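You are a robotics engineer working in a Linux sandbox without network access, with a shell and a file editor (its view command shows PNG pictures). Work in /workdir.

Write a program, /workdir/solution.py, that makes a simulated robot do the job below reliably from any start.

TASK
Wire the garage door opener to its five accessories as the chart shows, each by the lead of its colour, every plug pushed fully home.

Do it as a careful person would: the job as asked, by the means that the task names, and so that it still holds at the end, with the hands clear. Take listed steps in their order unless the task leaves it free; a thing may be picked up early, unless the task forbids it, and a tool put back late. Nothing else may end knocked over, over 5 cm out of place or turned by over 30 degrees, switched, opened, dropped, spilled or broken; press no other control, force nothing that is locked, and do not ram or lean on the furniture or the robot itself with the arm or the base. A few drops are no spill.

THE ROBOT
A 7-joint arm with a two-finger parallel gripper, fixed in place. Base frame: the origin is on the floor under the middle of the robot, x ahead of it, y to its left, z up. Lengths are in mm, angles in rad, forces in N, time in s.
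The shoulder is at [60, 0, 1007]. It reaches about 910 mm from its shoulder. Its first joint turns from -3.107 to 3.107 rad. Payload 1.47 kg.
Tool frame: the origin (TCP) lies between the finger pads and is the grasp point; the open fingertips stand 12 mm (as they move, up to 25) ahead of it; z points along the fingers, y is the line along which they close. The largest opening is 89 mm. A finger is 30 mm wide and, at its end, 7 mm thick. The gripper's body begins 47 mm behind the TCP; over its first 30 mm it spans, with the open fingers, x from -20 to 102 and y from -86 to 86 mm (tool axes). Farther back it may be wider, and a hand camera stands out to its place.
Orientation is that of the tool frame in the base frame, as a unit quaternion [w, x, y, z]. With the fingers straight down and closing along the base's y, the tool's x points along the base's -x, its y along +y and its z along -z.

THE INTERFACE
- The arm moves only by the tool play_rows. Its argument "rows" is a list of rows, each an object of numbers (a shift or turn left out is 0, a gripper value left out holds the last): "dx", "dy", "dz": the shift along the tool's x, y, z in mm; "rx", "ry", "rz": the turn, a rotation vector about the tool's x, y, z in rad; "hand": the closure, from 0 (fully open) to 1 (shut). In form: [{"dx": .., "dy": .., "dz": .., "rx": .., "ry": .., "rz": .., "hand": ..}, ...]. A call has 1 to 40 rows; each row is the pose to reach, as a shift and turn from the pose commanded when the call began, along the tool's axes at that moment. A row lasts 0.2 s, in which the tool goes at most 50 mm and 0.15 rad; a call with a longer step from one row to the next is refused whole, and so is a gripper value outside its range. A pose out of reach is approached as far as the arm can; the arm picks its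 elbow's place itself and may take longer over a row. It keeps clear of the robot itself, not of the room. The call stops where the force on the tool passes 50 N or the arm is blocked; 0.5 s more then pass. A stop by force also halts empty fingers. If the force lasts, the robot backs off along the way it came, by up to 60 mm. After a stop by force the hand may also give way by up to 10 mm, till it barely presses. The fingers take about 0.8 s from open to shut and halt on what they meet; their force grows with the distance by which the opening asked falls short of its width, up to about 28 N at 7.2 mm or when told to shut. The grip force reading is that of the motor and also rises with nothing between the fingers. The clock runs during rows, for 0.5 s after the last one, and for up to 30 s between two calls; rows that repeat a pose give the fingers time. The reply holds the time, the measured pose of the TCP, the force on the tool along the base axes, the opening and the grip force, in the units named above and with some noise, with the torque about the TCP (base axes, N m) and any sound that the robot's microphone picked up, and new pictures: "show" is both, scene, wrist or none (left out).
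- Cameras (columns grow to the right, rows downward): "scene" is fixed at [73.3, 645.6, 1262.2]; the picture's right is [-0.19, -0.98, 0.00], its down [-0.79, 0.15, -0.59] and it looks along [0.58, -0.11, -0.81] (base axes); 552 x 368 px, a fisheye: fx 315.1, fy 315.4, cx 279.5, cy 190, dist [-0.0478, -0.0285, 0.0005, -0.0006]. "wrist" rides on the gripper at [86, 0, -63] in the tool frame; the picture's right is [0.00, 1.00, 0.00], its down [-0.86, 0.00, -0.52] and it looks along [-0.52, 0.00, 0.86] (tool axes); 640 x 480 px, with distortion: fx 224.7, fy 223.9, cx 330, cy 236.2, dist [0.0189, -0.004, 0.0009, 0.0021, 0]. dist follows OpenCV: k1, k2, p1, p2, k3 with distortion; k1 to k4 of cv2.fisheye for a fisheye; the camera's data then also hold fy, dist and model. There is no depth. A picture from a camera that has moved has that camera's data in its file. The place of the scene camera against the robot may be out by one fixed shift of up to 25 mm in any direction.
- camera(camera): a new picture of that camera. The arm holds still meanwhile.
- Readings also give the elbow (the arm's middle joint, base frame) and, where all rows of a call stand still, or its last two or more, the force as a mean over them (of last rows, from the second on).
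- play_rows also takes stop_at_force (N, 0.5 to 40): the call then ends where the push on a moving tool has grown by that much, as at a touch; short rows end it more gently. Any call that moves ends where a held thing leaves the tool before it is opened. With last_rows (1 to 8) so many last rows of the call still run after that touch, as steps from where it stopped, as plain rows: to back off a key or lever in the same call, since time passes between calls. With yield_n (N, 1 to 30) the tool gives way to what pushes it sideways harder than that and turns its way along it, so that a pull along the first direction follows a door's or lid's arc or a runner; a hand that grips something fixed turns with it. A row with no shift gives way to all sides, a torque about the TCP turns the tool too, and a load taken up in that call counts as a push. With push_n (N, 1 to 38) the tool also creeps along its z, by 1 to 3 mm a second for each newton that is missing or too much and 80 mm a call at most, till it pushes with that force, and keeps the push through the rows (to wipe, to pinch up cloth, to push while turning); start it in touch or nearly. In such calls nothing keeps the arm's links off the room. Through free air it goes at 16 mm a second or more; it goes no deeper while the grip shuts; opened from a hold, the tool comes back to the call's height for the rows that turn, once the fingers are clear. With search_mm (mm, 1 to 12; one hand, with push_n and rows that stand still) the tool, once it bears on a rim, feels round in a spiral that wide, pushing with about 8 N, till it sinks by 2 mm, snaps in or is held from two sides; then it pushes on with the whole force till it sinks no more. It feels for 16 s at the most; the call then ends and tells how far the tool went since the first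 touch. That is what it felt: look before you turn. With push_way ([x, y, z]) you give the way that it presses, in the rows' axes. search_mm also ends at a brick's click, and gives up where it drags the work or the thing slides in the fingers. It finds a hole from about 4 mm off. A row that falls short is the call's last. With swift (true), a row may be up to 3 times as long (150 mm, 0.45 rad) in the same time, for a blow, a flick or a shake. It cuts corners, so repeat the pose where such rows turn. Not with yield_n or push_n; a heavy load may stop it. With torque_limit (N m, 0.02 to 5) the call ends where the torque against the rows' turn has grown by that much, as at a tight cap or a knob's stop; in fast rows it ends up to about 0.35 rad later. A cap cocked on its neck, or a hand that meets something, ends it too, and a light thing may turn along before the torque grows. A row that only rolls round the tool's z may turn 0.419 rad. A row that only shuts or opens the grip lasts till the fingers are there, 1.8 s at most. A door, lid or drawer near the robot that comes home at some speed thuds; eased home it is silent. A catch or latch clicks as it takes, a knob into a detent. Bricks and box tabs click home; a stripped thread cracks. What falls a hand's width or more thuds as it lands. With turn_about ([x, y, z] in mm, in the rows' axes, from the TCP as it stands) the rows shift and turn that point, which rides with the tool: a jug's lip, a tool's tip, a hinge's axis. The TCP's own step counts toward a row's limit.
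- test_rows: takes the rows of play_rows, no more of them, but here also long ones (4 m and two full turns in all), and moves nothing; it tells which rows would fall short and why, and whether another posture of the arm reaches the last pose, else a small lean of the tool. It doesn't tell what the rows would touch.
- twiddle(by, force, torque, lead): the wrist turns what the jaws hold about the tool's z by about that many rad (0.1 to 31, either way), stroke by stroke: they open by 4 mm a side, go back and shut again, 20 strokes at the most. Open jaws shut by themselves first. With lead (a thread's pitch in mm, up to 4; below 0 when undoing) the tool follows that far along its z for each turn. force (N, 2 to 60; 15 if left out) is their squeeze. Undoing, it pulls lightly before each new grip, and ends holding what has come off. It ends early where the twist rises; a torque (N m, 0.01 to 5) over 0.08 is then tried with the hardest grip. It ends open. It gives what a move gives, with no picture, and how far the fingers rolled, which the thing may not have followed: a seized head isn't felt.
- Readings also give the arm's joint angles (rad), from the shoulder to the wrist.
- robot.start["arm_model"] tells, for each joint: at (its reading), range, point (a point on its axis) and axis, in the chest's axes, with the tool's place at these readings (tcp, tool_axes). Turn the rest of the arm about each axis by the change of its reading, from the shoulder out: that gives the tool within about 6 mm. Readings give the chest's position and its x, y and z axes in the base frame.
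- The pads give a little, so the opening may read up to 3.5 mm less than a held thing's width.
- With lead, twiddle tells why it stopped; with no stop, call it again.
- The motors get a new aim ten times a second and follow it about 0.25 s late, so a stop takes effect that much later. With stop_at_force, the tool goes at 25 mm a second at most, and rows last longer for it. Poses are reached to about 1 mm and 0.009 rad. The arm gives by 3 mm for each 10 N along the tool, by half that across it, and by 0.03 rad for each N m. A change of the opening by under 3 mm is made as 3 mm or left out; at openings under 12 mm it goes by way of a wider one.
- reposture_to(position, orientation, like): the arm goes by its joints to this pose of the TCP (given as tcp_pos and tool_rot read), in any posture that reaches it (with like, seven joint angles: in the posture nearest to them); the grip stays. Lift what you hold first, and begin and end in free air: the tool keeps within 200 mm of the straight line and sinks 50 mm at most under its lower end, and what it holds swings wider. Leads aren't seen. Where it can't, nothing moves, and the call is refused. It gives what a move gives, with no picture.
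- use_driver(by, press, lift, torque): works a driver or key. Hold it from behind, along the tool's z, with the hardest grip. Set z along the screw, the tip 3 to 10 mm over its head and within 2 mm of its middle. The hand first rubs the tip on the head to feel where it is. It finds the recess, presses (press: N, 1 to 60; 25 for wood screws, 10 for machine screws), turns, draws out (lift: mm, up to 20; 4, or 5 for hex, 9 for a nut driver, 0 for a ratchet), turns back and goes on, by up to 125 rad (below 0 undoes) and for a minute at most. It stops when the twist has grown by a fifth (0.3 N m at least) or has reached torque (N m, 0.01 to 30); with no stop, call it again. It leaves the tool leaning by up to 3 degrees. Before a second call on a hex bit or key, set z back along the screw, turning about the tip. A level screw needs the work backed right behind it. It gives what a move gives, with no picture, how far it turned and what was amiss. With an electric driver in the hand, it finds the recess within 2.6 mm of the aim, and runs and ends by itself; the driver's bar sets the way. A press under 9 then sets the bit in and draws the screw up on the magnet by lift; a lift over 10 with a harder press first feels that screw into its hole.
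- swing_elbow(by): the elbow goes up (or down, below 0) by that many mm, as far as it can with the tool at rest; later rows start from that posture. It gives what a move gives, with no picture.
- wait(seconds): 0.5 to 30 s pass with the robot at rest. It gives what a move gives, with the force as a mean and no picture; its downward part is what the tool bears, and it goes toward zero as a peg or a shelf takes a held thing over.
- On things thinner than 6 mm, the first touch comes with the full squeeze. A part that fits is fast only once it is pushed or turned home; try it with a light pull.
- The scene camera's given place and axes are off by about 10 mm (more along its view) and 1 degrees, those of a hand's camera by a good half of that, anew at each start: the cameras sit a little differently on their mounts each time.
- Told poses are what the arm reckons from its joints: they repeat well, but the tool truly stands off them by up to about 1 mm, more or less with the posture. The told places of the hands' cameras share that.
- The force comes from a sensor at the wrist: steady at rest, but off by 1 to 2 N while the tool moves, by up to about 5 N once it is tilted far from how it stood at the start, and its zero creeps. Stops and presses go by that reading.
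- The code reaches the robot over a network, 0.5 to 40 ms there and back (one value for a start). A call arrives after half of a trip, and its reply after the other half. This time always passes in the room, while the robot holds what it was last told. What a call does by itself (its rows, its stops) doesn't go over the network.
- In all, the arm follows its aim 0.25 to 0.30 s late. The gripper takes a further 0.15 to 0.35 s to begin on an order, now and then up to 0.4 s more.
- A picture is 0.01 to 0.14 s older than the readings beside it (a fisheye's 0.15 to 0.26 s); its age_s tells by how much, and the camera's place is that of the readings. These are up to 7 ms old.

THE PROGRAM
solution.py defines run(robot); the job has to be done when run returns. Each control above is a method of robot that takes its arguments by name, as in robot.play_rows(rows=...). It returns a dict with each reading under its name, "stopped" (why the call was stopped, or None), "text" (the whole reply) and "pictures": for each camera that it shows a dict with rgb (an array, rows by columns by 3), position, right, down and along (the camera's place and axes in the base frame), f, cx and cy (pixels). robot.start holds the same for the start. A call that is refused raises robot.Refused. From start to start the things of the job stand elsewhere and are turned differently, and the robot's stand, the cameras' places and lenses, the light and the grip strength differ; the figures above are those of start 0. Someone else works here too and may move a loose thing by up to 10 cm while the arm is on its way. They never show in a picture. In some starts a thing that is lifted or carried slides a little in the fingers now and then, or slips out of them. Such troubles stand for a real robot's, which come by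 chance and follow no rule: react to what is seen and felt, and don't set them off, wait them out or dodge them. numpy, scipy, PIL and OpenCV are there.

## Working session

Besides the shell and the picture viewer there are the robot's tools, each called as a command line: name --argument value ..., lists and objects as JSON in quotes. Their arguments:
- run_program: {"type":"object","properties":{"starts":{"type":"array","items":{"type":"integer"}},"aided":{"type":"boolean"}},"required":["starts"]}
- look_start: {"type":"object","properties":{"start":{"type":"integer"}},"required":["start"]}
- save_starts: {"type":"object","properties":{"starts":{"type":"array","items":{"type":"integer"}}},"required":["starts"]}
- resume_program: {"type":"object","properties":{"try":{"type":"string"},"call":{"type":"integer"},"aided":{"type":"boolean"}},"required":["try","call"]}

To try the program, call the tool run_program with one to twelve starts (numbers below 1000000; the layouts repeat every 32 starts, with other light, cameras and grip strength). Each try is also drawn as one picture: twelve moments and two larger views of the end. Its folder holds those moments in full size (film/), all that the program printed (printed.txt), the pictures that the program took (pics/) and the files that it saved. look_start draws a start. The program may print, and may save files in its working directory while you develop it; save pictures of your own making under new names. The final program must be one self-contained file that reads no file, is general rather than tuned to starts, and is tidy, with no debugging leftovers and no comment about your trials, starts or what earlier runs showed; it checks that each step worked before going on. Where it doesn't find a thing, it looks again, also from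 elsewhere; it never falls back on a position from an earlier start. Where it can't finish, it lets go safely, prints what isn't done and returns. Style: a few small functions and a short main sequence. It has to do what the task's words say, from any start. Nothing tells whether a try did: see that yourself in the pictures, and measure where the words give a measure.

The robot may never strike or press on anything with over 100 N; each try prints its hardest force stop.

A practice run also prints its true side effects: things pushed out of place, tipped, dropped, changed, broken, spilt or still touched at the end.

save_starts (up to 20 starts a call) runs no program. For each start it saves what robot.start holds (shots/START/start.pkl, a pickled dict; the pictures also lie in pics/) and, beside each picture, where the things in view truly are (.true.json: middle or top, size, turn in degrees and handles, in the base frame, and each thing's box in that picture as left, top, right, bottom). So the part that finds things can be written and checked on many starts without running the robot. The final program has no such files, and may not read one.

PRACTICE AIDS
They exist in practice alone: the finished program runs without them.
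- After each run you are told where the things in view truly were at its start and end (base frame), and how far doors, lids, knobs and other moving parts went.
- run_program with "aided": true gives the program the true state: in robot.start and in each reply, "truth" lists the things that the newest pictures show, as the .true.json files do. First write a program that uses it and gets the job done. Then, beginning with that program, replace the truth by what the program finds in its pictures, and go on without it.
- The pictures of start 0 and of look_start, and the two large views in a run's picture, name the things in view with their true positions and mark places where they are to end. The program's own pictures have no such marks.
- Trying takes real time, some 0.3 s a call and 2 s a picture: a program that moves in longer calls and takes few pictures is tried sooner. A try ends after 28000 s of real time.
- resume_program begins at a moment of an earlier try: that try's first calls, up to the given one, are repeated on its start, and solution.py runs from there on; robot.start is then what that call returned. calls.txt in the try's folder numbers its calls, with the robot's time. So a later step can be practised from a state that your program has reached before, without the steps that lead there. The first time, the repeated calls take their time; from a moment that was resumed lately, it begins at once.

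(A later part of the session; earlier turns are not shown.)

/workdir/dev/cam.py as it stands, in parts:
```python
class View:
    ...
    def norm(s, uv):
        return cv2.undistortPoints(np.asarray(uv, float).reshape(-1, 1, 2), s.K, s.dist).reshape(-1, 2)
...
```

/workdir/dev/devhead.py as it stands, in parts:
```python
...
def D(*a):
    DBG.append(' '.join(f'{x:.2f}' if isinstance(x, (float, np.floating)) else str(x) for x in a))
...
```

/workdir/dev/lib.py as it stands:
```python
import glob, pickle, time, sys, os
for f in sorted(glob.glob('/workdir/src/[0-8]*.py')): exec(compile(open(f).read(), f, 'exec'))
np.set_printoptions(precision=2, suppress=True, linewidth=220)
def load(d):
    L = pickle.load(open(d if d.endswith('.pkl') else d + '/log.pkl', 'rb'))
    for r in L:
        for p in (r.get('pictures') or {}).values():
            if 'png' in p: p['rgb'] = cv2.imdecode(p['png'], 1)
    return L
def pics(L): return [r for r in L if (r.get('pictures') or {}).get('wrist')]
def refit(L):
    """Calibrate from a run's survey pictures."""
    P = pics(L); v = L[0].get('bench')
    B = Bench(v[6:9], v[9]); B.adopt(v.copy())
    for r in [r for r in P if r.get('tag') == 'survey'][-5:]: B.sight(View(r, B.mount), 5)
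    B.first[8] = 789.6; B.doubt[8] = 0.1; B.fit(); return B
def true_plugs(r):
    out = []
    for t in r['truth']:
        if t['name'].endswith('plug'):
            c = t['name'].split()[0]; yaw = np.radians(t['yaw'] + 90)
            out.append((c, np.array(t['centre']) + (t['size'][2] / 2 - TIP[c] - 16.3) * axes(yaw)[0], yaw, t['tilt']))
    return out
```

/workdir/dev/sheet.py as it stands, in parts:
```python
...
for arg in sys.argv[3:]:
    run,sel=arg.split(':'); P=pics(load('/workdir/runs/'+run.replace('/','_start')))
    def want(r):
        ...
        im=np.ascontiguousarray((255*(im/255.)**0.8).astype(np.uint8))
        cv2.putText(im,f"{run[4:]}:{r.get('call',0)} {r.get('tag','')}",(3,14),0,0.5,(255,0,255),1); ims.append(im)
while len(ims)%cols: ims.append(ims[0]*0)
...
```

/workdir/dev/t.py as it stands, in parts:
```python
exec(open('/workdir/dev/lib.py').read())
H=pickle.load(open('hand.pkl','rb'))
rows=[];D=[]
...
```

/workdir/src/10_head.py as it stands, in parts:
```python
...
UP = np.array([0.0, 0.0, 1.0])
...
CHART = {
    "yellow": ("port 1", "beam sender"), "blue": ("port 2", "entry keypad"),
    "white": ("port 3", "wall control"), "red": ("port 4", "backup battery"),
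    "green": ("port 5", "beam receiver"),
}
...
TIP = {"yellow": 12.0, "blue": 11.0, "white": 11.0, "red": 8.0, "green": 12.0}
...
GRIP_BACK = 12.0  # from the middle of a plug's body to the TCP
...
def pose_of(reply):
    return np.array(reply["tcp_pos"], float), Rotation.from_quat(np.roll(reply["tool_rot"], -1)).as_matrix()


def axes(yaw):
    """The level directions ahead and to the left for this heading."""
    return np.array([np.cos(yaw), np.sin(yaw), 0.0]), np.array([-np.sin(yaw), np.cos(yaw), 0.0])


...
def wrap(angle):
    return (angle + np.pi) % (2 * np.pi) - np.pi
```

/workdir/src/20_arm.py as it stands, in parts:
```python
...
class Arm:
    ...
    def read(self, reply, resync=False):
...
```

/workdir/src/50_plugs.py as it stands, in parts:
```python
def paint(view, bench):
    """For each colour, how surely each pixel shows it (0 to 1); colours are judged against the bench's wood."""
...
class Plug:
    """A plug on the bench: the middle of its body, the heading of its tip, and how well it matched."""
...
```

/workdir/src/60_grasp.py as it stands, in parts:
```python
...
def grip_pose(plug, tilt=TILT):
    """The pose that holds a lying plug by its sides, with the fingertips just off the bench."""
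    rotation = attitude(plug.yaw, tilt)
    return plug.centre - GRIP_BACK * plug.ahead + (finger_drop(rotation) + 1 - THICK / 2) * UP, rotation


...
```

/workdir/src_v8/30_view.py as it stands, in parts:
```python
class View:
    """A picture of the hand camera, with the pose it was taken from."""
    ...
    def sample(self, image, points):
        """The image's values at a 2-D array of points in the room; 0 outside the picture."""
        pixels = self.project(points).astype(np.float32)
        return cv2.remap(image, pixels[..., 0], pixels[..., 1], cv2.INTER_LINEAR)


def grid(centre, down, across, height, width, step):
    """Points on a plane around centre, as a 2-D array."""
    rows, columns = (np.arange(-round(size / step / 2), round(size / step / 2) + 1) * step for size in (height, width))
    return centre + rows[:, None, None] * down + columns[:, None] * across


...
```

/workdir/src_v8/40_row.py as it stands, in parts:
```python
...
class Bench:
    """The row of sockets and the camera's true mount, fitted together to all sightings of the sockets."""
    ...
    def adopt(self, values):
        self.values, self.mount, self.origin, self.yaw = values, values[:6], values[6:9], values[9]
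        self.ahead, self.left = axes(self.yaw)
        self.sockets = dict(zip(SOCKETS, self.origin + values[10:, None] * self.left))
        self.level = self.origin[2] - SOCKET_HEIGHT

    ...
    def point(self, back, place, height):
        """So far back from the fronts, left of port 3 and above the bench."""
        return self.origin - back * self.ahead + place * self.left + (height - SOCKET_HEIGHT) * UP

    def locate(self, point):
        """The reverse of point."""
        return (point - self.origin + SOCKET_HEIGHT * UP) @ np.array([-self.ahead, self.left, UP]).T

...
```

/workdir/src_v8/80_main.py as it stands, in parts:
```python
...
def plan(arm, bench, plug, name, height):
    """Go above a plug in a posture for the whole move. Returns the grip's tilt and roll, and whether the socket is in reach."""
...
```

View /workdir/view/a.png

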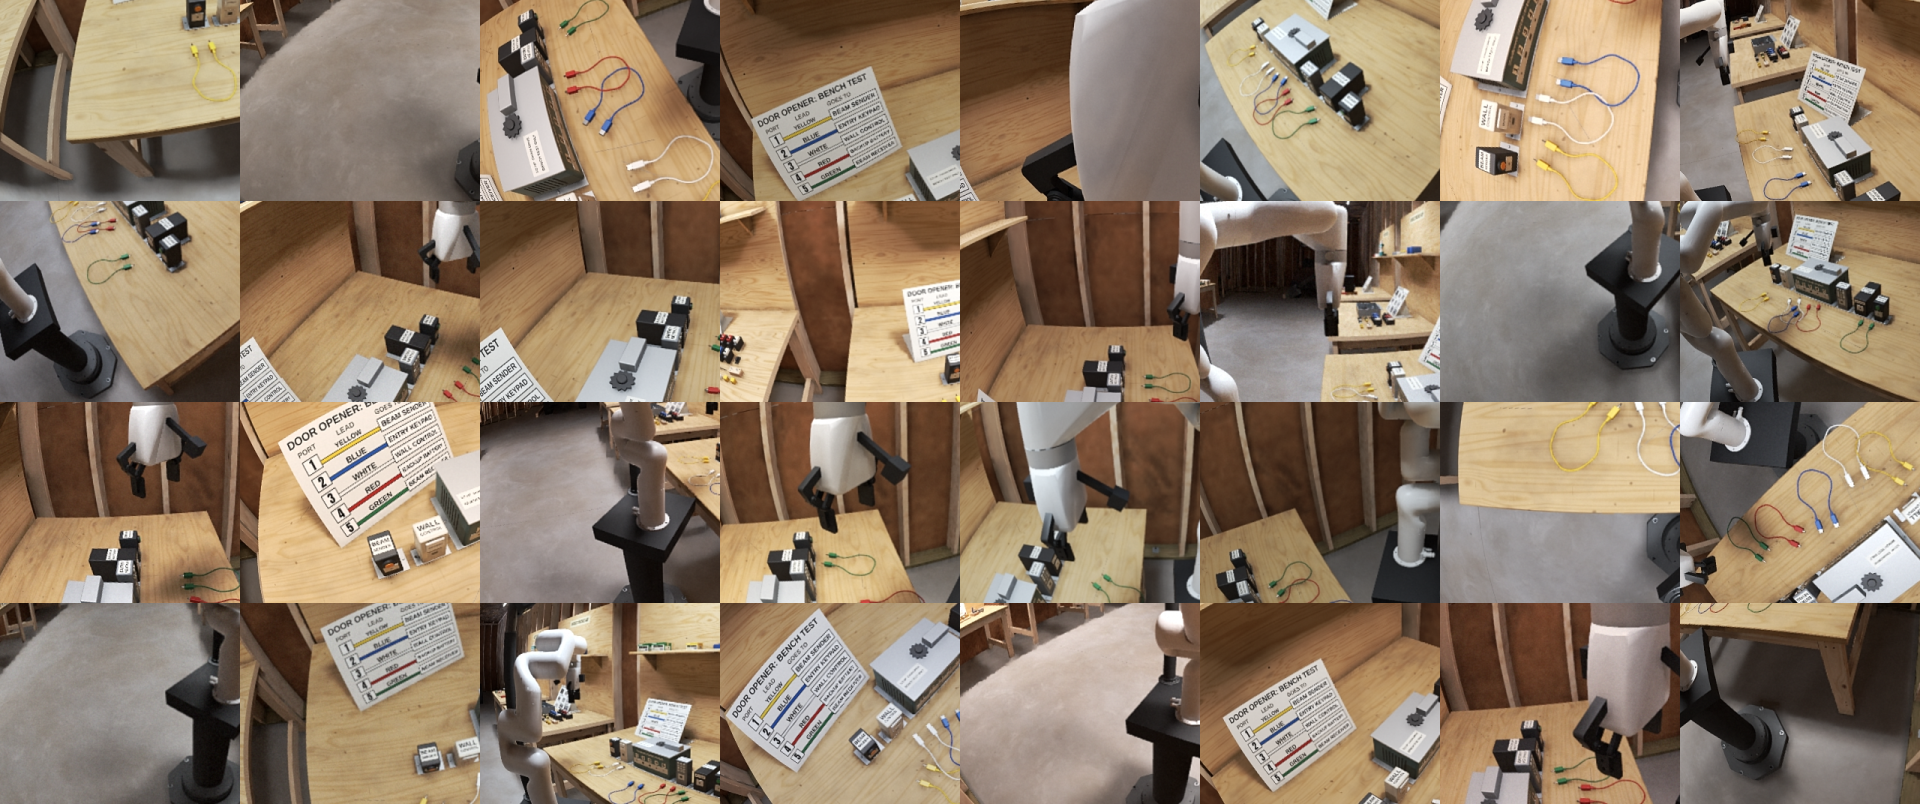

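```bash
cd /workdir && cat > dev/plan.py <<'E'
exec(open('/workdir/dev/lib.py').read())
# usage: plan.py cols step run:sel ... ; top-down rectified views (bench frame), env BOX=place0,place1,back0,back1
cols=int(sys.argv[1]); step=float(sys.argv[2]); ims=[]
p0,p1,b0,b1=map(float,os.environ.get('BOX','130,-400,-10,290').split(','))
for arg in sys.argv[3:]:
    run,sel=arg.split(':'); L=load('/workdir/runs/'+run.replace('/','_start')); B=refit(L)
    def want(r):
        for s in sel.split(','):
            if s[0].isdigit():
                a,b=(s.split('-')*2)[:2] if '-' not in s else s.split('-')
                if int(a)<=r.get('call',0)<=int(b) and r.get('tag','')[:4] in ('over','clos','fina'): return True
            elif r.get('tag','').startswith(s): return True
    for r in filter(want,pics(L)):
        v=View(r,B.mount); P=grid(B.point((b0+b1)/2,(p0+p1)/2,5),-B.ahead,-B.left,b1-b0,p0-p1,step)
        im=np.ascontiguousarray((255*(v.sample(v.rgb,P)/255.)**0.8).astype(np.uint8)[...,::-1])
        cv2.putText(im,f"{run[4:]}:{r.get('call',0)} {r.get('tag','')}",(3,im.shape[0]-5),0,0.5,(255,0,255),1); ims.append(im)
while len(ims)%cols: ims.append(ims[0]*0)
cv2.imwrite('/workdir/view/a.png',np.vstack([np.hstack(ims[i:i+cols]) for i in range(0,len(ims),cols)]))
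E
BOX=110,-330,-10,290 python3 dev/plan.py 4 1.0 '010/37:over red,201' '010/43:over red,185,286' '010/42:over red,206,266'
```

```text
(no output)
```

View /workdir/view/a.png

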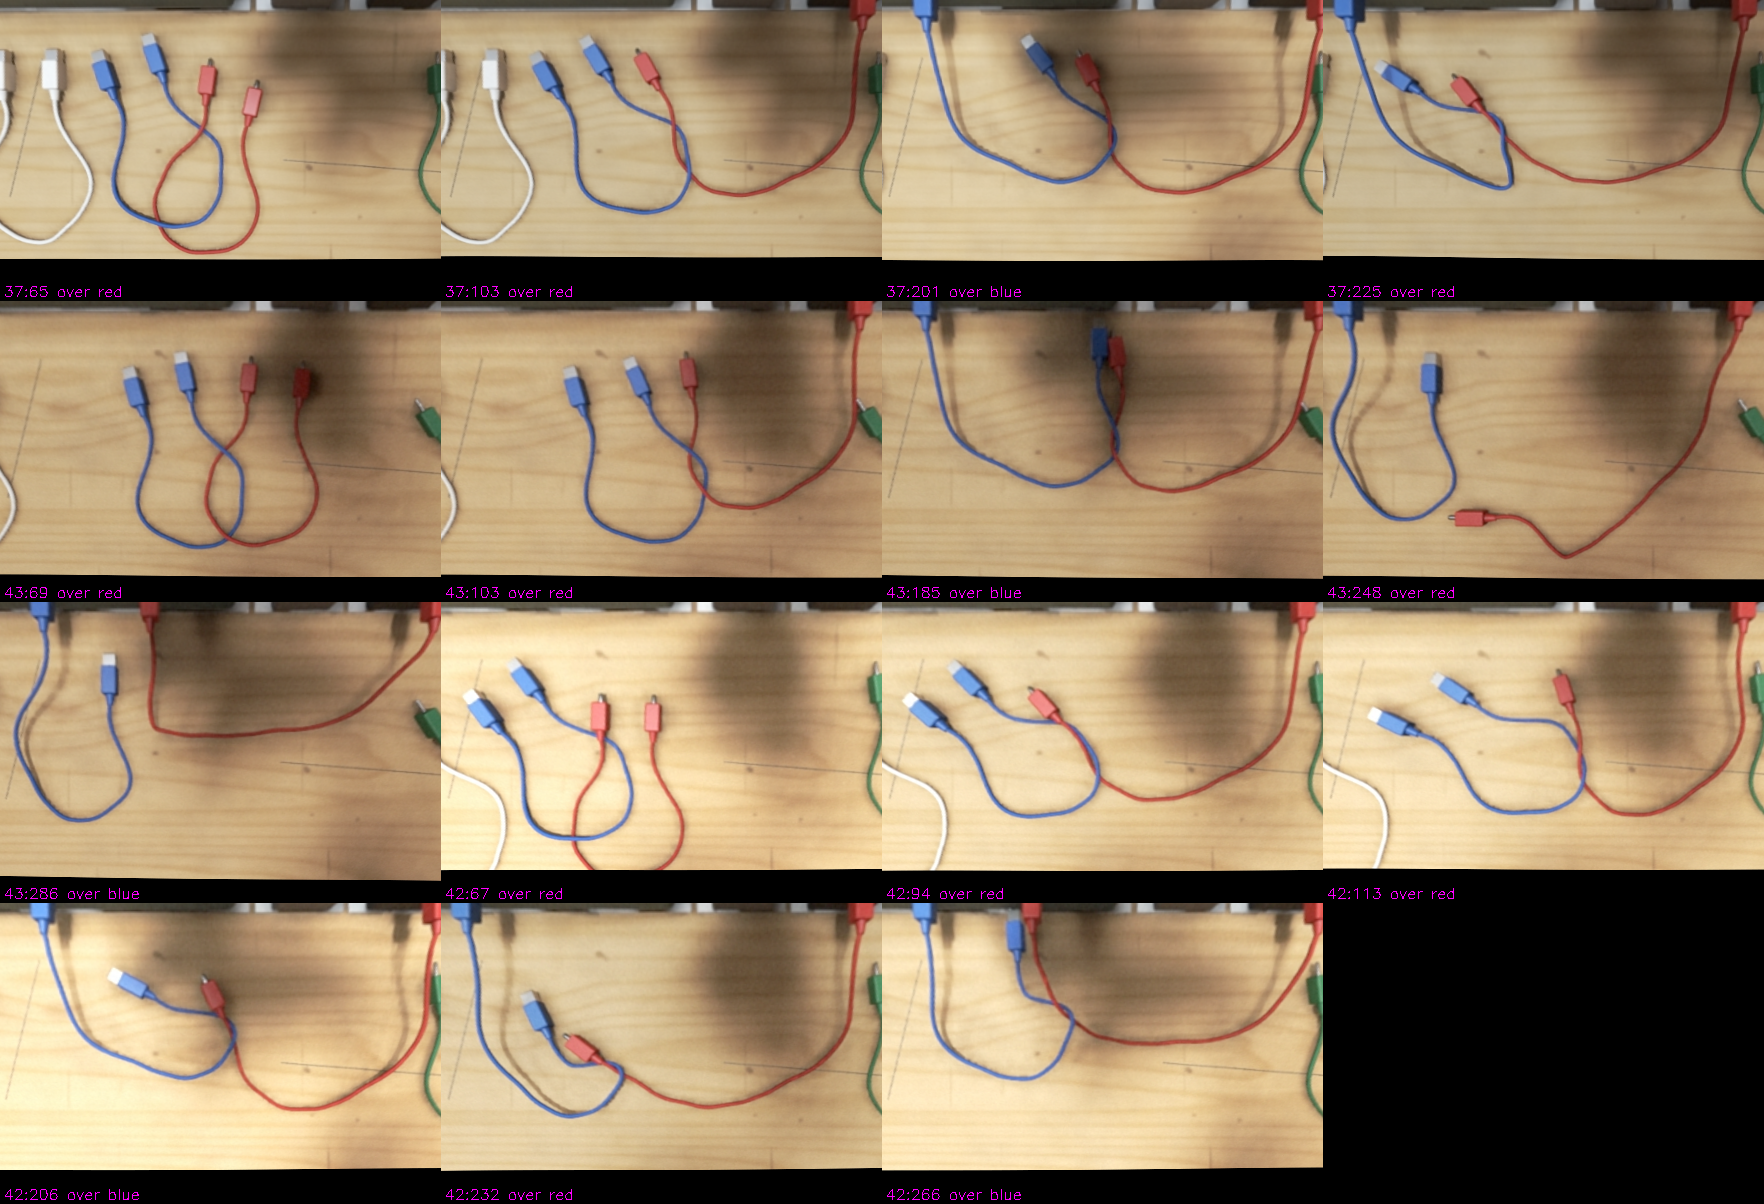

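```bash
cd /workdir && python3 - <<'E'
exec(open('dev/lib.py').read())
L=load('runs/010_start33'); B=refit(L)
for r in L[572:604]:
    p,R=pose_of(r); F=np.array([B.ahead,B.left,UP])@np.array(r['contact_force'])
    print(r['call'],r['name'][:6],r['tag'][:10],B.locate(p).round(),round(np.degrees(wrap(np.arctan2(-R[0,1],R[1,1])-B.yaw))),F.round(),r['gripper_width'],str(r['stopped'])[:40],r.get('heard',''))
E
python3 dev/sheet.py 0.7 3 010/33:572-604
```

```text
572 play_r over green [  60. -234.  221.] 0 [0. 0. 0.] 23.9 None 
573 play_r over green [  60. -235.  261.] 0 [ 0.  0. -0.] 23.9 None 
574 repost over green [ 103. -216.  261.] 25 [0. 0. 0.] 23.9 None 
575 play_r over green [ 104. -216.  125.] 25 [0. 0. 0.] 23.9 None 
576 play_r over green [ 103. -216.   33.] 25 [1. 0. 0.] 23.9 None 
577 play_r over green [ 103. -216.   25.] 25 [0. 0. 0.] 23.9 stopped in row 8: the force on the tool  
578 play_r over green [ 104. -217.   26.] 25 [1. 0. 0.] 23.9 None 
579 play_r over green [ 103. -216.   26.] 25 [ 1.  0. -0.] 23.9 None 
580 play_r over green [ 104. -217.   26.] 25 [0. 0. 0.] 23.9 None 
581 play_r tug green [ 104. -217.   26.] 25 [ 0.  0. -0.] 2.7 None 
582 play_r tug green [ 107. -283.   47.] 2 [2. 2. 0.] 2.7 stopped in row 13: the force on the tool 
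583 play_r tug green [ 106. -282.   47.] 2 [4. 3. 0.] 23.6 None 
584 play_r tug green [ 105. -280.  110.] 2 [11.  5. -6.] 22.8 None 
585 play_r over green [  85. -263.  144.] 2 [ 10.   0. -13.] 23.9 stopped in row 4: the force on the tool  
586 play_r over green [  84. -263.  143.] 2 [  8.   0. -11.] 23.6 None 
587 play_r over green [  79. -261.  173.] 3 [-0. -0.  2.] 23.9 stopped in row 4: the force on the tool  
588 repost over green [  71. -268.  261.] 6 [ 0.  0. -1.] 23.9 None 
589 play_r over green [  70. -268.  129.] 6 [0. 0. 0.] 23.6 None 
590 play_r close gree [  70. -269.  129.] 6 [0. 0. 0.] 23.6 None 
591 play_r close gree [  93. -271.  117.] 6 [ 1.  0. -0.] 23.6 None 
592 play_r close gree [  70. -269.   37.] 6 [0. 0. 0.] 23.9 None 
593 play_r close gree [  70. -269.   28.] 6 [0. 0. 0.] 23.6 stopped in row 9: the force on the tool  
594 play_r close gree [  71. -268.   29.] 6 [ 0.  0. -0.] 23.9 None 
595 play_r grip green [  71. -268.   29.] 6 [ 0.  0. -0.] 15.2 None 
596 play_r grip green [  81. -326.   43.] 0 [3. 5. 0.] 15.2 None 
597 play_r grip green [  80. -327.   31.] 0 [3. 5. 1.] 15.2 None 
598 play_r grip green [  79. -326.   31.] 0 [ 0.  1. -0.] 23.9 None 
599 play_r grip green [  95. -320.   81.] 0 [ 19.   8. -22.] 25.1 None 
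600 play_r over green [  95. -312.   90.] 0 [ 12.   4. -15.] 24.3 stopped in row 3: the force on the tool  
601 repost over green [  60. -233.  260.] 0 [ 1.  2. -2.] 23.6 None pop
602 play_r over green [  60. -234.  222.] 0 [ 1.  0. -0.] 23.6 None 
603 play_r over green [  60. -235.  222.] 0 [ 1.  0. -1.] 23.6 None 
```

View /workdir/view/a.png

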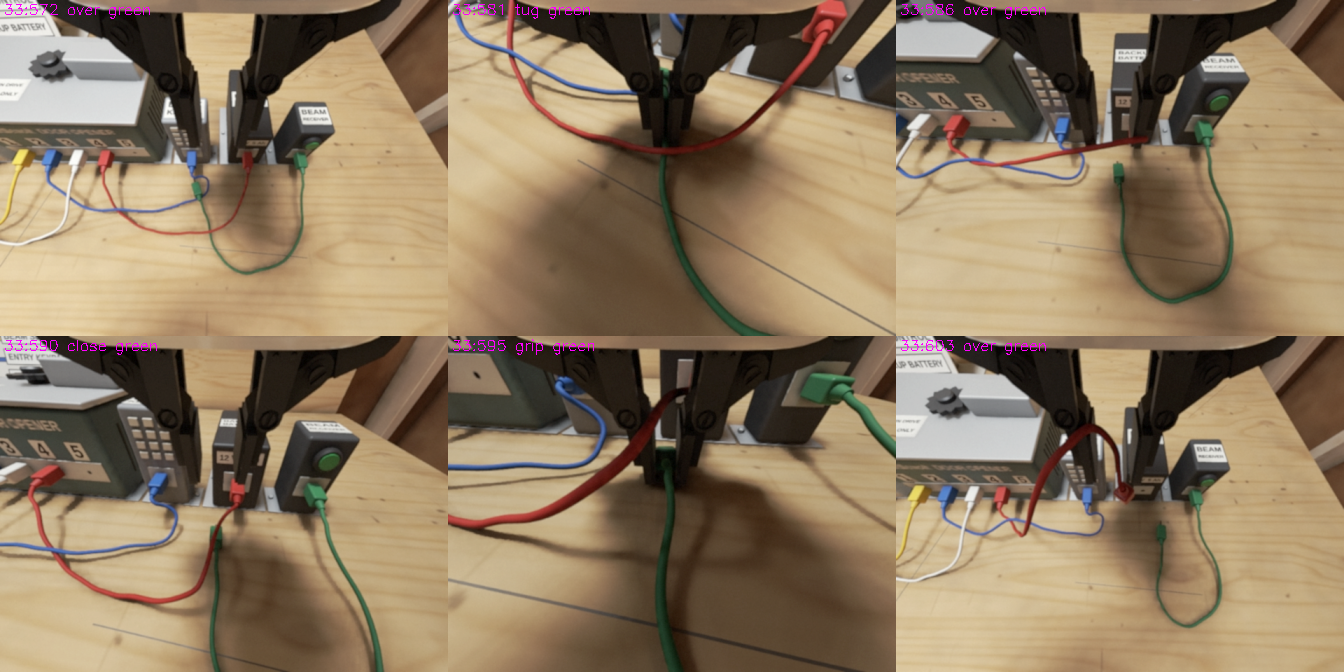

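```bash
cd /workdir && grep -h -B1 "pressed" runs/010_start4[2-6]/dbg.txt | grep push | sed 's/.*push//' | awk '{s=""; for(i=3;i<=NF;i++) s=s" "$i; print s}' | head -14; echo; grep -h "push" runs/010_start4[2-4]/dbg.txt | grep " SNAP" | head -14
```

```text
 3.5:7,2,-1 3.3:12,2,-0 3.0:17,4,-2 2.9:23,4,-1 2.8:28,5,-2 2.7:31,5,-3 2.6:35,5,-3 -1.9:35,5,-4 SNAP
 3.4:7,1,-1 3.2:11,2,-3 3.1:16,2,-5 3.0:19,3,-5 2.8:24,4,-7 2.8:28,4,-8 2.8:31,4,-8 2.6:35,4,-8 2.6:41,4,-11 no snap
 0.4:1,-1,-0 -1.1:8,-0,-3 -1.2:12,-0,-4 -1.2:18,1,-4 -1.4:22,1,-5 -1.4:26,1,-7 -1.5:31,1,-7 -1.6:35,2,-7 -1.5:41,1,-8 no snap
 3.1:7,1,-3 3.0:11,2,-3 3.0:16,2,-4 2.9:20,2,-5 2.8:23,2,-5 2.8:28,3,-7 2.7:31,3,-8 2.6:37,4,-10 2.6:41,4,-11 no snap
 0.8:-0,-0,-0 -0.9:7,2,-2 -1.1:10,2,-4 -1.1:16,4,-5 -1.2:19,4,-6 -1.1:22,4,-6 -1.5:27,5,-8 -1.5:31,6,-8 -1.5:34,6,-8 -1.5:39,7,-9 -1.6:43,8,-10 no snap
 -0.3:1,-0,-0 -0.8:10,-0,-3 -0.9:14,-0,-2 -1.0:19,1,-4 -1.2:25,1,-6 -1.2:28,1,-5 -1.3:32,1,-6 -1.3:37,1,-6 -1.3:42,3,-8 no snap
 2.9:7,1,-3 2.7:11,2,-4 2.7:15,2,-5 2.6:19,3,-5 3.0:24,3,-7 3.0:27,3,-7 2.9:31,4,-9 2.8:37,4,-10 2.8:40,4,-10 no snap
 -0.4:-0,-0,0 -1.0:8,1,-2 -1.1:12,2,-3 -1.2:16,3,-5 -1.2:20,4,-6 -1.2:23,5,-7 -1.3:27,4,-6 -1.3:31,5,-8 -1.3:34,6,-8 -1.4:39,6,-9 -1.3:43,7,-10 no snap
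 4.6:7,1,-0 4.5:10,2,-1 4.4:15,3,-3 4.4:18,3,-3 4.2:22,5,-5 4.2:27,5,-6 4.0:30,5,-6 3.7:33,4,-5 no snap
 3.8:6,-0,-0 3.6:11,-0,-2 3.5:14,-1,-1 3.4:19,-0,-3 3.4:23,-0,-5 3.3:27,-0,-4 3.2:33,-1,-6 3.0:37,-1,-6 2.9:41,-1,-7 no snap
 3.3:6,1,-2 3.1:9,0,-2 3.1:14,-1,-3 2.9:20,-0,-4 2.8:24,-0,-5 2.6:29,-0,-6 2.6:33,-0,-5 2.5:37,0,-7 2.4:41,0,-7 no snap
 -0.2:-0,-0,-0 -0.8:7,-0,-3 -0.8:12,0,-4 -0.9:16,1,-5 -1.0:21,0,-6 -1.2:26,1,-7 -1.3:30,1,-6 -1.3:35,1,-8 -1.2:39,1,-8 no snap
 4.5:9,1,-3 4.4:13,2,-3 4.3:16,2,-4 4.0:19,3,-4 4.0:24,4,-6 3.9:28,5,-7 3.9:32,6,-8 3.8:34,5,-8 4.1:38,5,-8 3.9:42,6,-8 no snap
 2.8:6,0,-2 2.7:10,-0,-3 2.5:15,0,-4 2.5:20,-1,-5 2.4:25,-1,-7 2.3:29,-1,-6 1.0:31,-0,-6 0.9:35,-0,-6 0.7:40,-1,-8 no snap

  push 6.2:8,-2,-1 5.6:11,-2,-2 4.5:15,-2,-2 1.3:12,-2,-1 SNAP
  push 2.7:11,-0,-3 0.3:11,-0,-3 SNAP
  push 9.8:0,0,-0 5.0:0,0,-0 3.5:7,2,-1 3.3:12,2,-0 3.0:17,4,-2 2.9:23,4,-1 2.8:28,5,-2 2.7:31,5,-3 2.6:35,5,-3 -1.9:35,5,-4 SNAP
  push 6.3:8,1,-2 5.8:10,2,-3 3.1:12,2,-3 2.7:13,1,-3 0.8:14,1,-3 SNAP
  push 3.0:10,-0,-1 SNAP
  push 4.8:7,-0,-1 2.6:9,0,-2 -0.5:9,1,-1 SNAP
  push 6.3:7,2,-1 5.6:11,5,-3 5.0:15,5,-4 4.7:17,5,-5 1.3:15,4,-2 SNAP
  push 4.5:7,1,-2 3.9:12,0,-4 3.3:15,1,-5 0.7:17,1,-5 -1.3:14,1,-3 SNAP
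  push 5.1:6,0,-2 4.1:8,0,-3 3.2:11,0,-4 -0.5:9,1,-3 SNAP
  push 7.2:6,-0,-2 5.9:9,-1,-3 4.9:12,-1,-3 3.7:13,-1,-3 1.0:13,-1,-3 SNAP
  push 4.5:11,0,0 4.4:18,-1,-4 0.7:16,-0,-3 SNAP
  push 5.8:9,2,-2 4.6:13,2,-3 0.6:10,2,-2 SNAP
  push 5.1:11,0,-3 5.0:16,1,-4 2.8:16,1,-3 0.6:16,1,-2 SNAP
  push 6.8:9,4,-3 6.3:12,4,-4 5.6:16,5,-5 5.4:17,5,-4 1.0:15,4,-3 SNAP
```

```bash
cd /workdir && cat > dev/t3.py <<'E'
exec(open('/workdir/dev/lib.py').read())
H=pickle.load(open('hand.pkl','rb')); D=[]
for h in H:
    B=Bench(h['values'][6:9],h['values'][9]); B.adopt(h['values']); v=View(h['g'],B.mount); c=h['colour']
    yaw=np.arctan2(-v.tool[0,1],v.tool[1,1]); a,l=axes(yaw); tilt=np.arcsin(v.tool[:,2]@a)
    centre=v.tcp+GRIP_BACK*a; centre[2]=B.level+7.5
    z=np.arange(-34,30,0.25); ys=np.arange(-12,12.1,0.5)
    P=centre+z[:,None,None]*UP+ys[:,None]*l
    D.append(dict(c=c,im=v.sample(v.rgb,P),pitch=90-h['t']['tilt'],tilt=tilt,cam=(v.position-centre)@np.array([a,UP]).T,run=h['run'],call=h['g']['call']))
pickle.dump(D,open('gprof.pkl','wb'))
ims=[]
for c in CHART:
    S=sorted([d for d in D if d['c']==c],key=lambda d:d['pitch']); S=[S[i] for i in np.linspace(0,len(S)-1,26).astype(int)]
    R=[]
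    for d in S:
        im=(255*(d['im']/255)**0.6).astype(np.uint8)[::-1,:,::-1].copy()
        im=cv2.resize(im,(56,200)); cv2.putText(im,f"{d['pitch']:.0f}",(2,12),0,0.45,(255,0,255),1)
        R.append(np.pad(im,((0,0),(0,3),(0,0))))
    ims.append(np.hstack(R))
cv2.imwrite('view/a.png',np.vstack(ims))
E
python3 dev/t3.py
```

```text
(no output)
```

View /workdir/view/a.png

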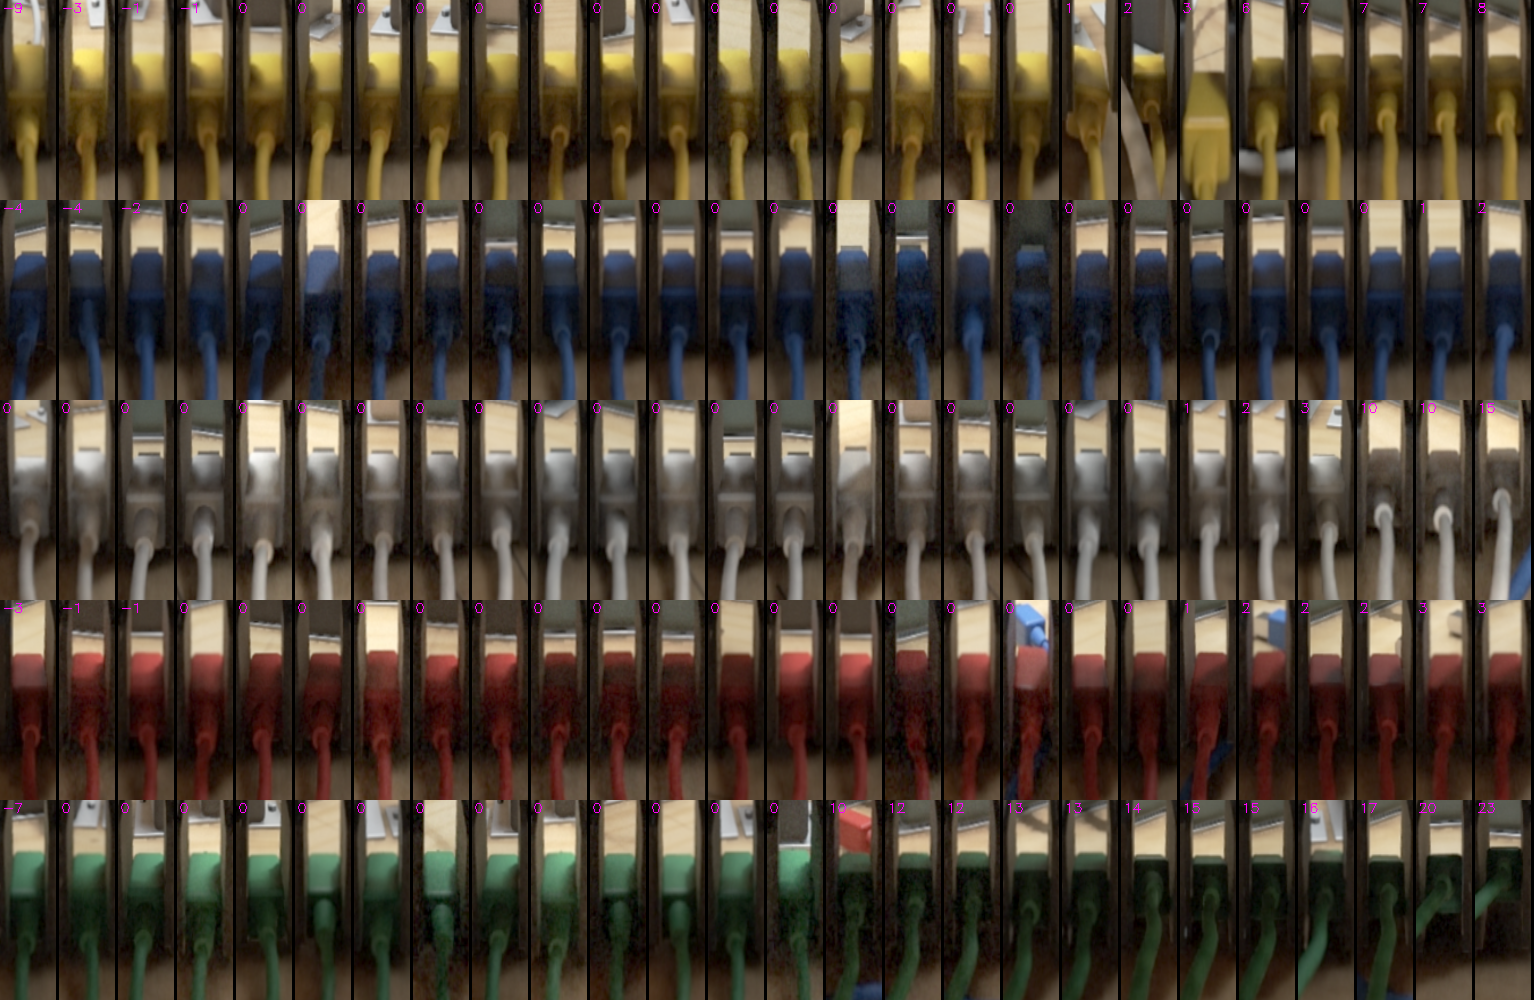

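```bash
cd /workdir && cat > dev/t4.py <<'E'
exec(open('/workdir/dev/lib.py').read())
H=pickle.load(open('hand.pkl','rb')); D=[]
z=np.arange(-30,26,0.25); ys=np.arange(-7,7.1,0.5)
for h in H:
    B=Bench(h['values'][6:9],h['values'][9]); B.adopt(h['values']); v=View(h['r'],B.mount); c=h['colour']
    tilt=np.arcsin(v.tool[:,2]@B.ahead)
    centre=v.tcp-grip_pose(Plug(c,np.zeros(3),B.yaw),tilt)[0]
    t=h['t']; th=np.radians(90-t['tilt']); ax=B.ahead*np.cos(th)-UP*np.sin(th)
    tc=np.array(t['centre'])+(t['size'][2]/2-TIP[c]-14-2.6)*ax
    P=centre+z[:,None,None]*UP+ys[:,None]*B.left
    sh=paint(v,B)
    D.append(dict(c=c,own=v.sample(sh[c].astype(np.float32),P),wood=v.sample(sh['wood'].astype(np.float32),P),im=v.sample(v.rgb,P),cam=(v.position-centre)@np.array([B.ahead,UP]).T,true=((tc-centre)@B.ahead,(tc-centre)@UP,90-t['tilt']),run=h['run'],call=h['r']['call'],tilt=tilt))
pickle.dump(D,open('prof2.pkl','wb'))
ims=[]
for c in CHART:
    S=sorted([d for d in D if d['c']==c],key=lambda d:d['true'][2]); S=[S[i] for i in np.linspace(0,len(S)-1,22).astype(int)]
    R=[]
    for d in S:
        l=np.log(cv2.GaussianBlur(d['im'],(0,0),1.5)+4); hue=l-l.mean(2,keepdims=True)
        im=np.hstack([np.clip(128+200*hue[...,::-1],0,255),np.repeat(255*d['own'][...,None],3,2)]).astype(np.uint8)[::-1].copy()
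        im=cv2.resize(im,(64,180)); cv2.putText(im,f"{d['true'][2]:.0f}",(34,12),0,0.45,(255,0,255),1)
        R.append(np.pad(im,((0,3),(0,5),(0,0)),constant_values=90))
    ims.append(np.hstack(R))
cv2.imwrite('view/a.png',np.vstack(ims))
E
python3 dev/t4.py
```

```text
(no output)
```

View /workdir/view/a.png

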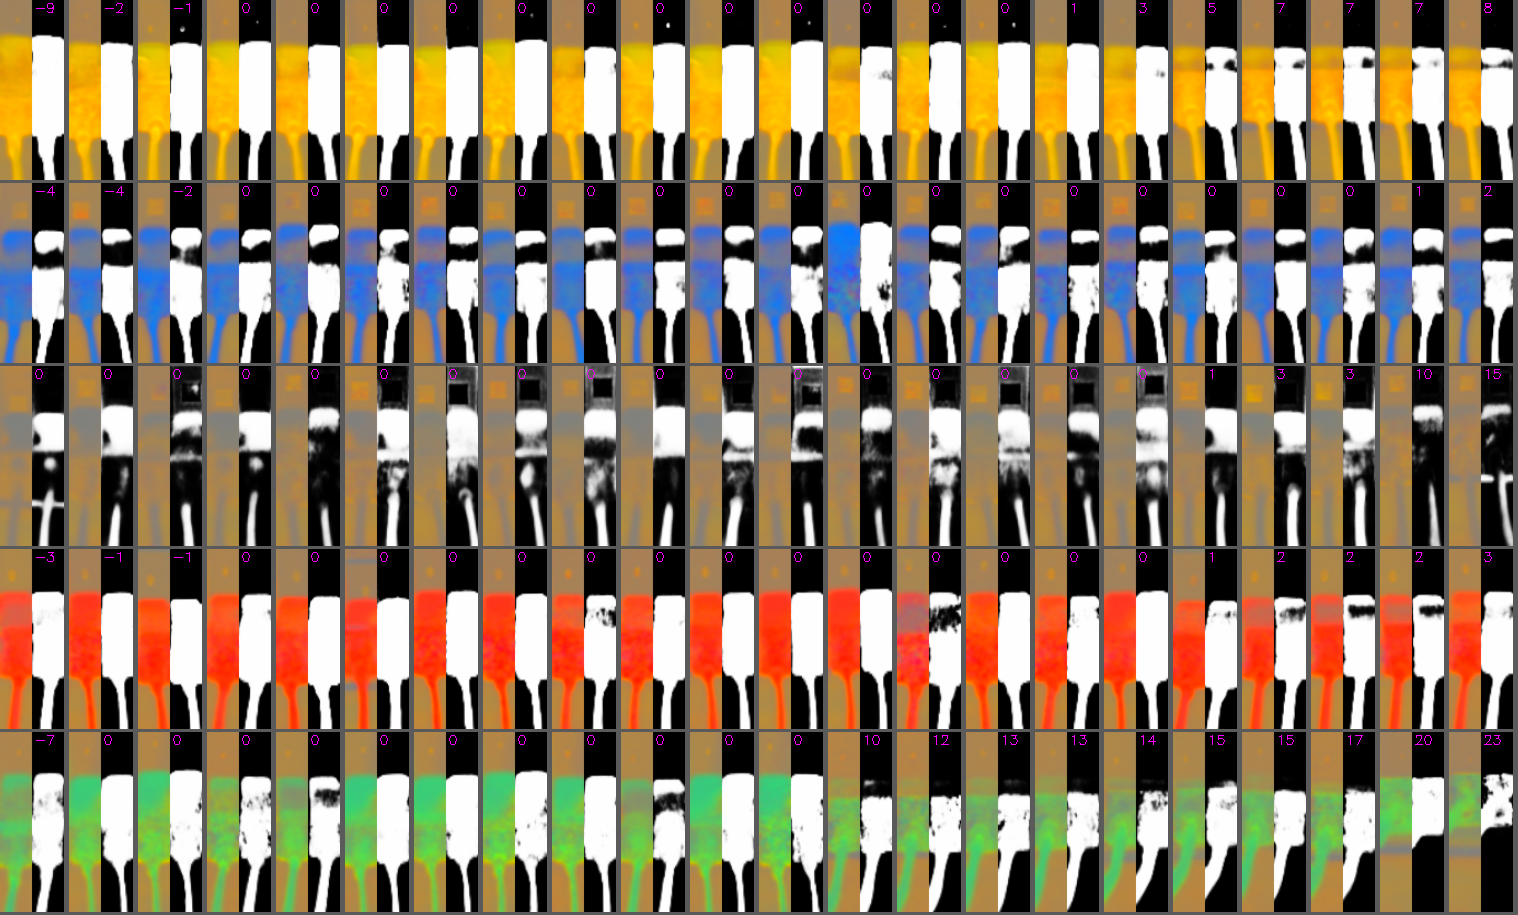

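```bash
cd /workdir && cat > dev/t5.py <<'E'
import pickle,numpy as np,cv2
np.set_printoptions(precision=2, suppress=True, linewidth=220)
D=pickle.load(open('prof2.pkl','rb')); z=np.arange(-30,26,0.25); ys=np.arange(-7,7.1,0.5)
def edges(cam,dx,dz,th):
    C=np.array([(14,7.5),(-14,7.5),(14,-7.5),(-14,-7.5)]); th=np.radians(th)
    x=dx+C[:,0]*np.cos(th)+C[:,1]*np.sin(th); zz=dz-C[:,0]*np.sin(th)+C[:,1]*np.cos(th)
    e=cam[1]+(zz-cam[1])*(-cam[0])/(x-cam[0]); return e.max(),e.min()
R=[]
for d in D:
    l=np.log(cv2.GaussianBlur(d['im'],(0,0),1.0)+6)
    g=np.zeros(len(z)); s=np.linalg.norm(l[8:]-l[:-8],axis=-1); g[4:-4]=np.percentile(s[:,3:-3],30,axis=1)
    k=(z>8)&(z<16); top=z[k][g[k].argmax()]
    if d['c']=='white':
        gg=np.zeros(len(z)); s=(l[:-8]-l[8:]).mean(-1); gg[4:-4]=np.percentile(s,50,axis=1); k=(z>-21)&(z<-3); bot=z[k][gg[k].argmax()]
    else:
        o=d['own'].mean(1); gg=np.zeros(len(z)); gg[4:-4]=o[8:]-o[:-8]; k=(z>-21)&(z<-1); bot=z[(o>0.75)].min() if (o>0.75).any() else 0
    t0,b0=edges(d['cam'],0,0,0); t1,b1=edges(d['cam'],*d['true'])
    R.append((top-t0,bot-b0,top-t1,bot-b1,*d['true'],d['tilt']))
R=np.array(R); C=np.array([d['c'] for d in D])
for c in ('yellow','blue','white','red','green'):
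    k=(C==c)&(abs(R[:,6])<2)&(abs(R[:,4])<4); print(c,k.sum(),'mean',R[k,:4].mean(0),'sd',R[k,:4].std(0),'range top',R[k,0].min(),R[k,0].max(),'bot',R[k,1].min(),R[k,1].max())
k=(abs(R[:,4])<4)&(C!='white')
for cols in ([1],[0,1]):
  for j in (6,5,4):
    A=np.c_[R[k][:,cols],np.ones(k.sum())]; w=np.linalg.lstsq(A,R[k,j],rcond=None)[0]; e=A@w-R[k,j]; print(cols,j,w,e.std(),abs(e).max())
for i in np.argsort(R[:,6]):
    if abs(R[i,6])>4 or abs(R[i,4])>4: print(C[i],D[i]['run'],D[i]['call'],R[i])
E
python3 dev/t5.py
```

```text
yellow 31 mean [-1.41  1.02 -0.81  1.62] sd [0.91 1.86 1.22 0.47] range top -4.787295558000025 -0.6535903621318724 bot -8.704129013895141 2.1960965595271205
blue 24 mean [1.03 3.1  1.34 3.27] sd [1.61 0.62 1.55 0.59] range top -1.7415718250055932 2.573600584922687 bot 1.9270310720616948 4.310913818636195
white 26 mean [-0.82  0.17 -0.2   1.16] sd [2.42 1.25 2.3  1.21] range top -5.395711812466992 2.515194923333027 bot -1.5923588494373746 4.575519454578533
red 59 mean [-1.06  2.17 -0.9   2.14] sd [0.55 0.91 0.31 0.62] range top -2.7539313533622547 0.5537380301639487 bot -0.34524017929120987 4.2948585745574945
green 28 mean [-1.26  3.18 -0.96  3.35] sd [0.81 0.83 0.83 0.75] range top -4.483675143312752 0.07008967074062866 bot 1.4593726313087103 4.9245017202271555
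[1] 6 [ 1.93 -3.71] 3.1738686179592617 21.488556428546158
[1] 5 [ 0.56 -1.78] 0.6992985622758369 3.2785829532262714
[1] 4 [-0.03  0.59] 0.9833080969719875 3.643827752513862
[0, 1] 6 [-1.31  1.81 -4.77] 2.5051179156508825 15.654086695102674
[0, 1] 5 [-0.13  0.55 -1.88] 0.6726951385838922 3.5643166942999893
[0, 1] 4 [ 0.19 -0.01  0.75] 0.9402805553615756 3.8958961727001578
yellow 009_start46 363 [ 1.32  0.94 -0.82  2.31 -2.9   2.03 -9.    0.26]
green 009_start46 457 [-0.39  2.4  -1.23  3.23  1.61 -0.95 -7.    0.26]
yellow 009_start44 673 [-1.84  4.84 -3.01  1.31  5.06  0.5   2.    0.4 ]
yellow 010_start46 338 [ -2.95 -11.79   3.69   1.76 -15.02   0.37   3.     0.26]
yellow 009_start45 690 [-1.95  3.04 -0.8   2.77 -1.59  0.37  5.    0.26]
yellow 010_start46 515 [-5.16  1.17 -3.04  2.98 -4.83  0.93  6.    0.26]
green 009_start37 1047 [-2.02  3.67 -1.38  1.97 -0.29  0.61  6.    0.26]
yellow 009_start45 818 [-1.17  5.51 -0.73  3.27 -1.08  1.37  7.    0.26]
yellow 009_start45 850 [-1.7   4.3  -0.99  2.33 -0.78  0.95  7.    0.26]
yellow 009_start45 945 [-1.95  4.3  -1.11  2.51 -0.88  0.86  7.    0.26]
yellow 009_start45 789 [-1.75  4.62 -0.97  2.64 -0.38  0.72  7.    0.26]
yellow 009_start45 755 [-1.45  4.04 -0.27  2.87 -1.58  0.76  7.    0.26]
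yellow 009_start45 725 [-4.45  4.55 -3.7   2.53 -0.38  0.75  7.    0.26]
yellow 009_start45 881 [-1.72  4.83 -1.54  1.66 -0.57  1.68  8.    0.26]
yellow 009_start45 913 [-3.48  3.33 -2.14  2.06 -2.28  1.08  8.    0.26]
white 009_start42 598 [-3.69  6.45 -4.06  1.32  0.64  2.2  10.    0.26]
white 009_start42 535 [-3.2   6.96 -4.31  0.32  2.41  2.3  10.    0.26]
green 009_start43 1071 [-1.4   4.51 -1.69 -0.39 -0.16  2.51 10.    0.26]
green 009_start43 1210 [-1.65  5.26 -0.97  1.75 -0.66  1.61 10.    0.26]
white 009_start42 567 [-3.75  7.03 -4.43  0.53  2.2   2.1  11.    0.26]
green 009_start46 491 [-5.12  8.37 -6.    1.93 -0.9   3.92 12.    0.27]
green 009_start37 1118 [-1.28  6.42 -1.13  0.75  0.66  2.18 12.    0.26]
green 009_start43 1282 [-4.65  6.76 -4.98  0.49  0.96  2.6  12.    0.26]
green 009_start43 1160 [-2.18  4.55 -0.87  0.77 -0.44  1.28 12.    0.26]
green 009_start43 1246 [-1.4   5.26 -0.55  1.12 -1.44  2.2  12.    0.26]
green 009_start46 524 [-1.66  6.67 -1.25  1.53 -1.24  2.83 13.    0.26]
green 009_start46 736 [-2.21  6.24 -0.56  2.74 -1.17  1.4  13.    0.26]
green 009_start46 560 [-1.46  7.23 -0.67  2.45 -0.74  2.2  13.    0.26]
green 009_start46 631 [-1.16  7.67 -1.14  1.7  -0.18  2.84 13.    0.26]
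green 009_start46 666 [-1.22  7.51 -0.47  2.99 -1.81  2.69 13.    0.26]
green 009_start44 966 [-4.42  6.49 -3.9   0.53 -0.45  2.67 14.    0.26]
white 009_start42 505 [-3.46  9.48 -4.69  0.17  2.24  3.67 15.    0.26]
green 009_start44 1038 [-3.92  7.48 -3.27  1.16 -0.58  2.82 15.    0.26]
green 009_start37 1154 [-4.55  6.45 -3.85  0.25 -0.71  2.79 15.    0.26]
green 009_start44 1002 [-4.18  6.99 -3.3   0.94 -0.44  2.51 15.    0.26]
green 009_start44 915 [-4.16  6.96 -3.81  0.4  -1.29  3.43 15.    0.26]
green 009_start46 701 [-5.2   8.47 -4.91  1.77 -0.16  3.   15.    0.26]
green 009_start46 596 [-4.17  8.43 -4.08  0.73  0.56  3.16 16.    0.26]
green 009_start44 880 [-3.97  7.3  -3.5   0.05  0.07  3.03 16.    0.26]
green 009_start43 1124 [-4.73  5.61 -3.41 -0.68 -1.39  2.87 17.    0.26]
green 009_start44 845 [-3.63  7.43 -2.55  0.59 -0.84  2.93 17.    0.26]
green 010_start33 616 [-3.22  9.57 -3.46  0.25  0.59  4.07 18.    0.26]
green 009_start37 1190 [-0.55 10.96 -0.58  0.7  -0.24  4.71 20.    0.26]
green 010_start33 401 [-2.58 10.22 -1.87  0.53  0.14  3.92 21.    0.25]
green 009_start37 1257 [-2.    9.63 -1.8  -0.76 -0.11  4.23 22.    0.26]
green 009_start37 1225 [ 0.75 14.14 -0.73  1.11  3.81  4.07 23.    0.26]
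```

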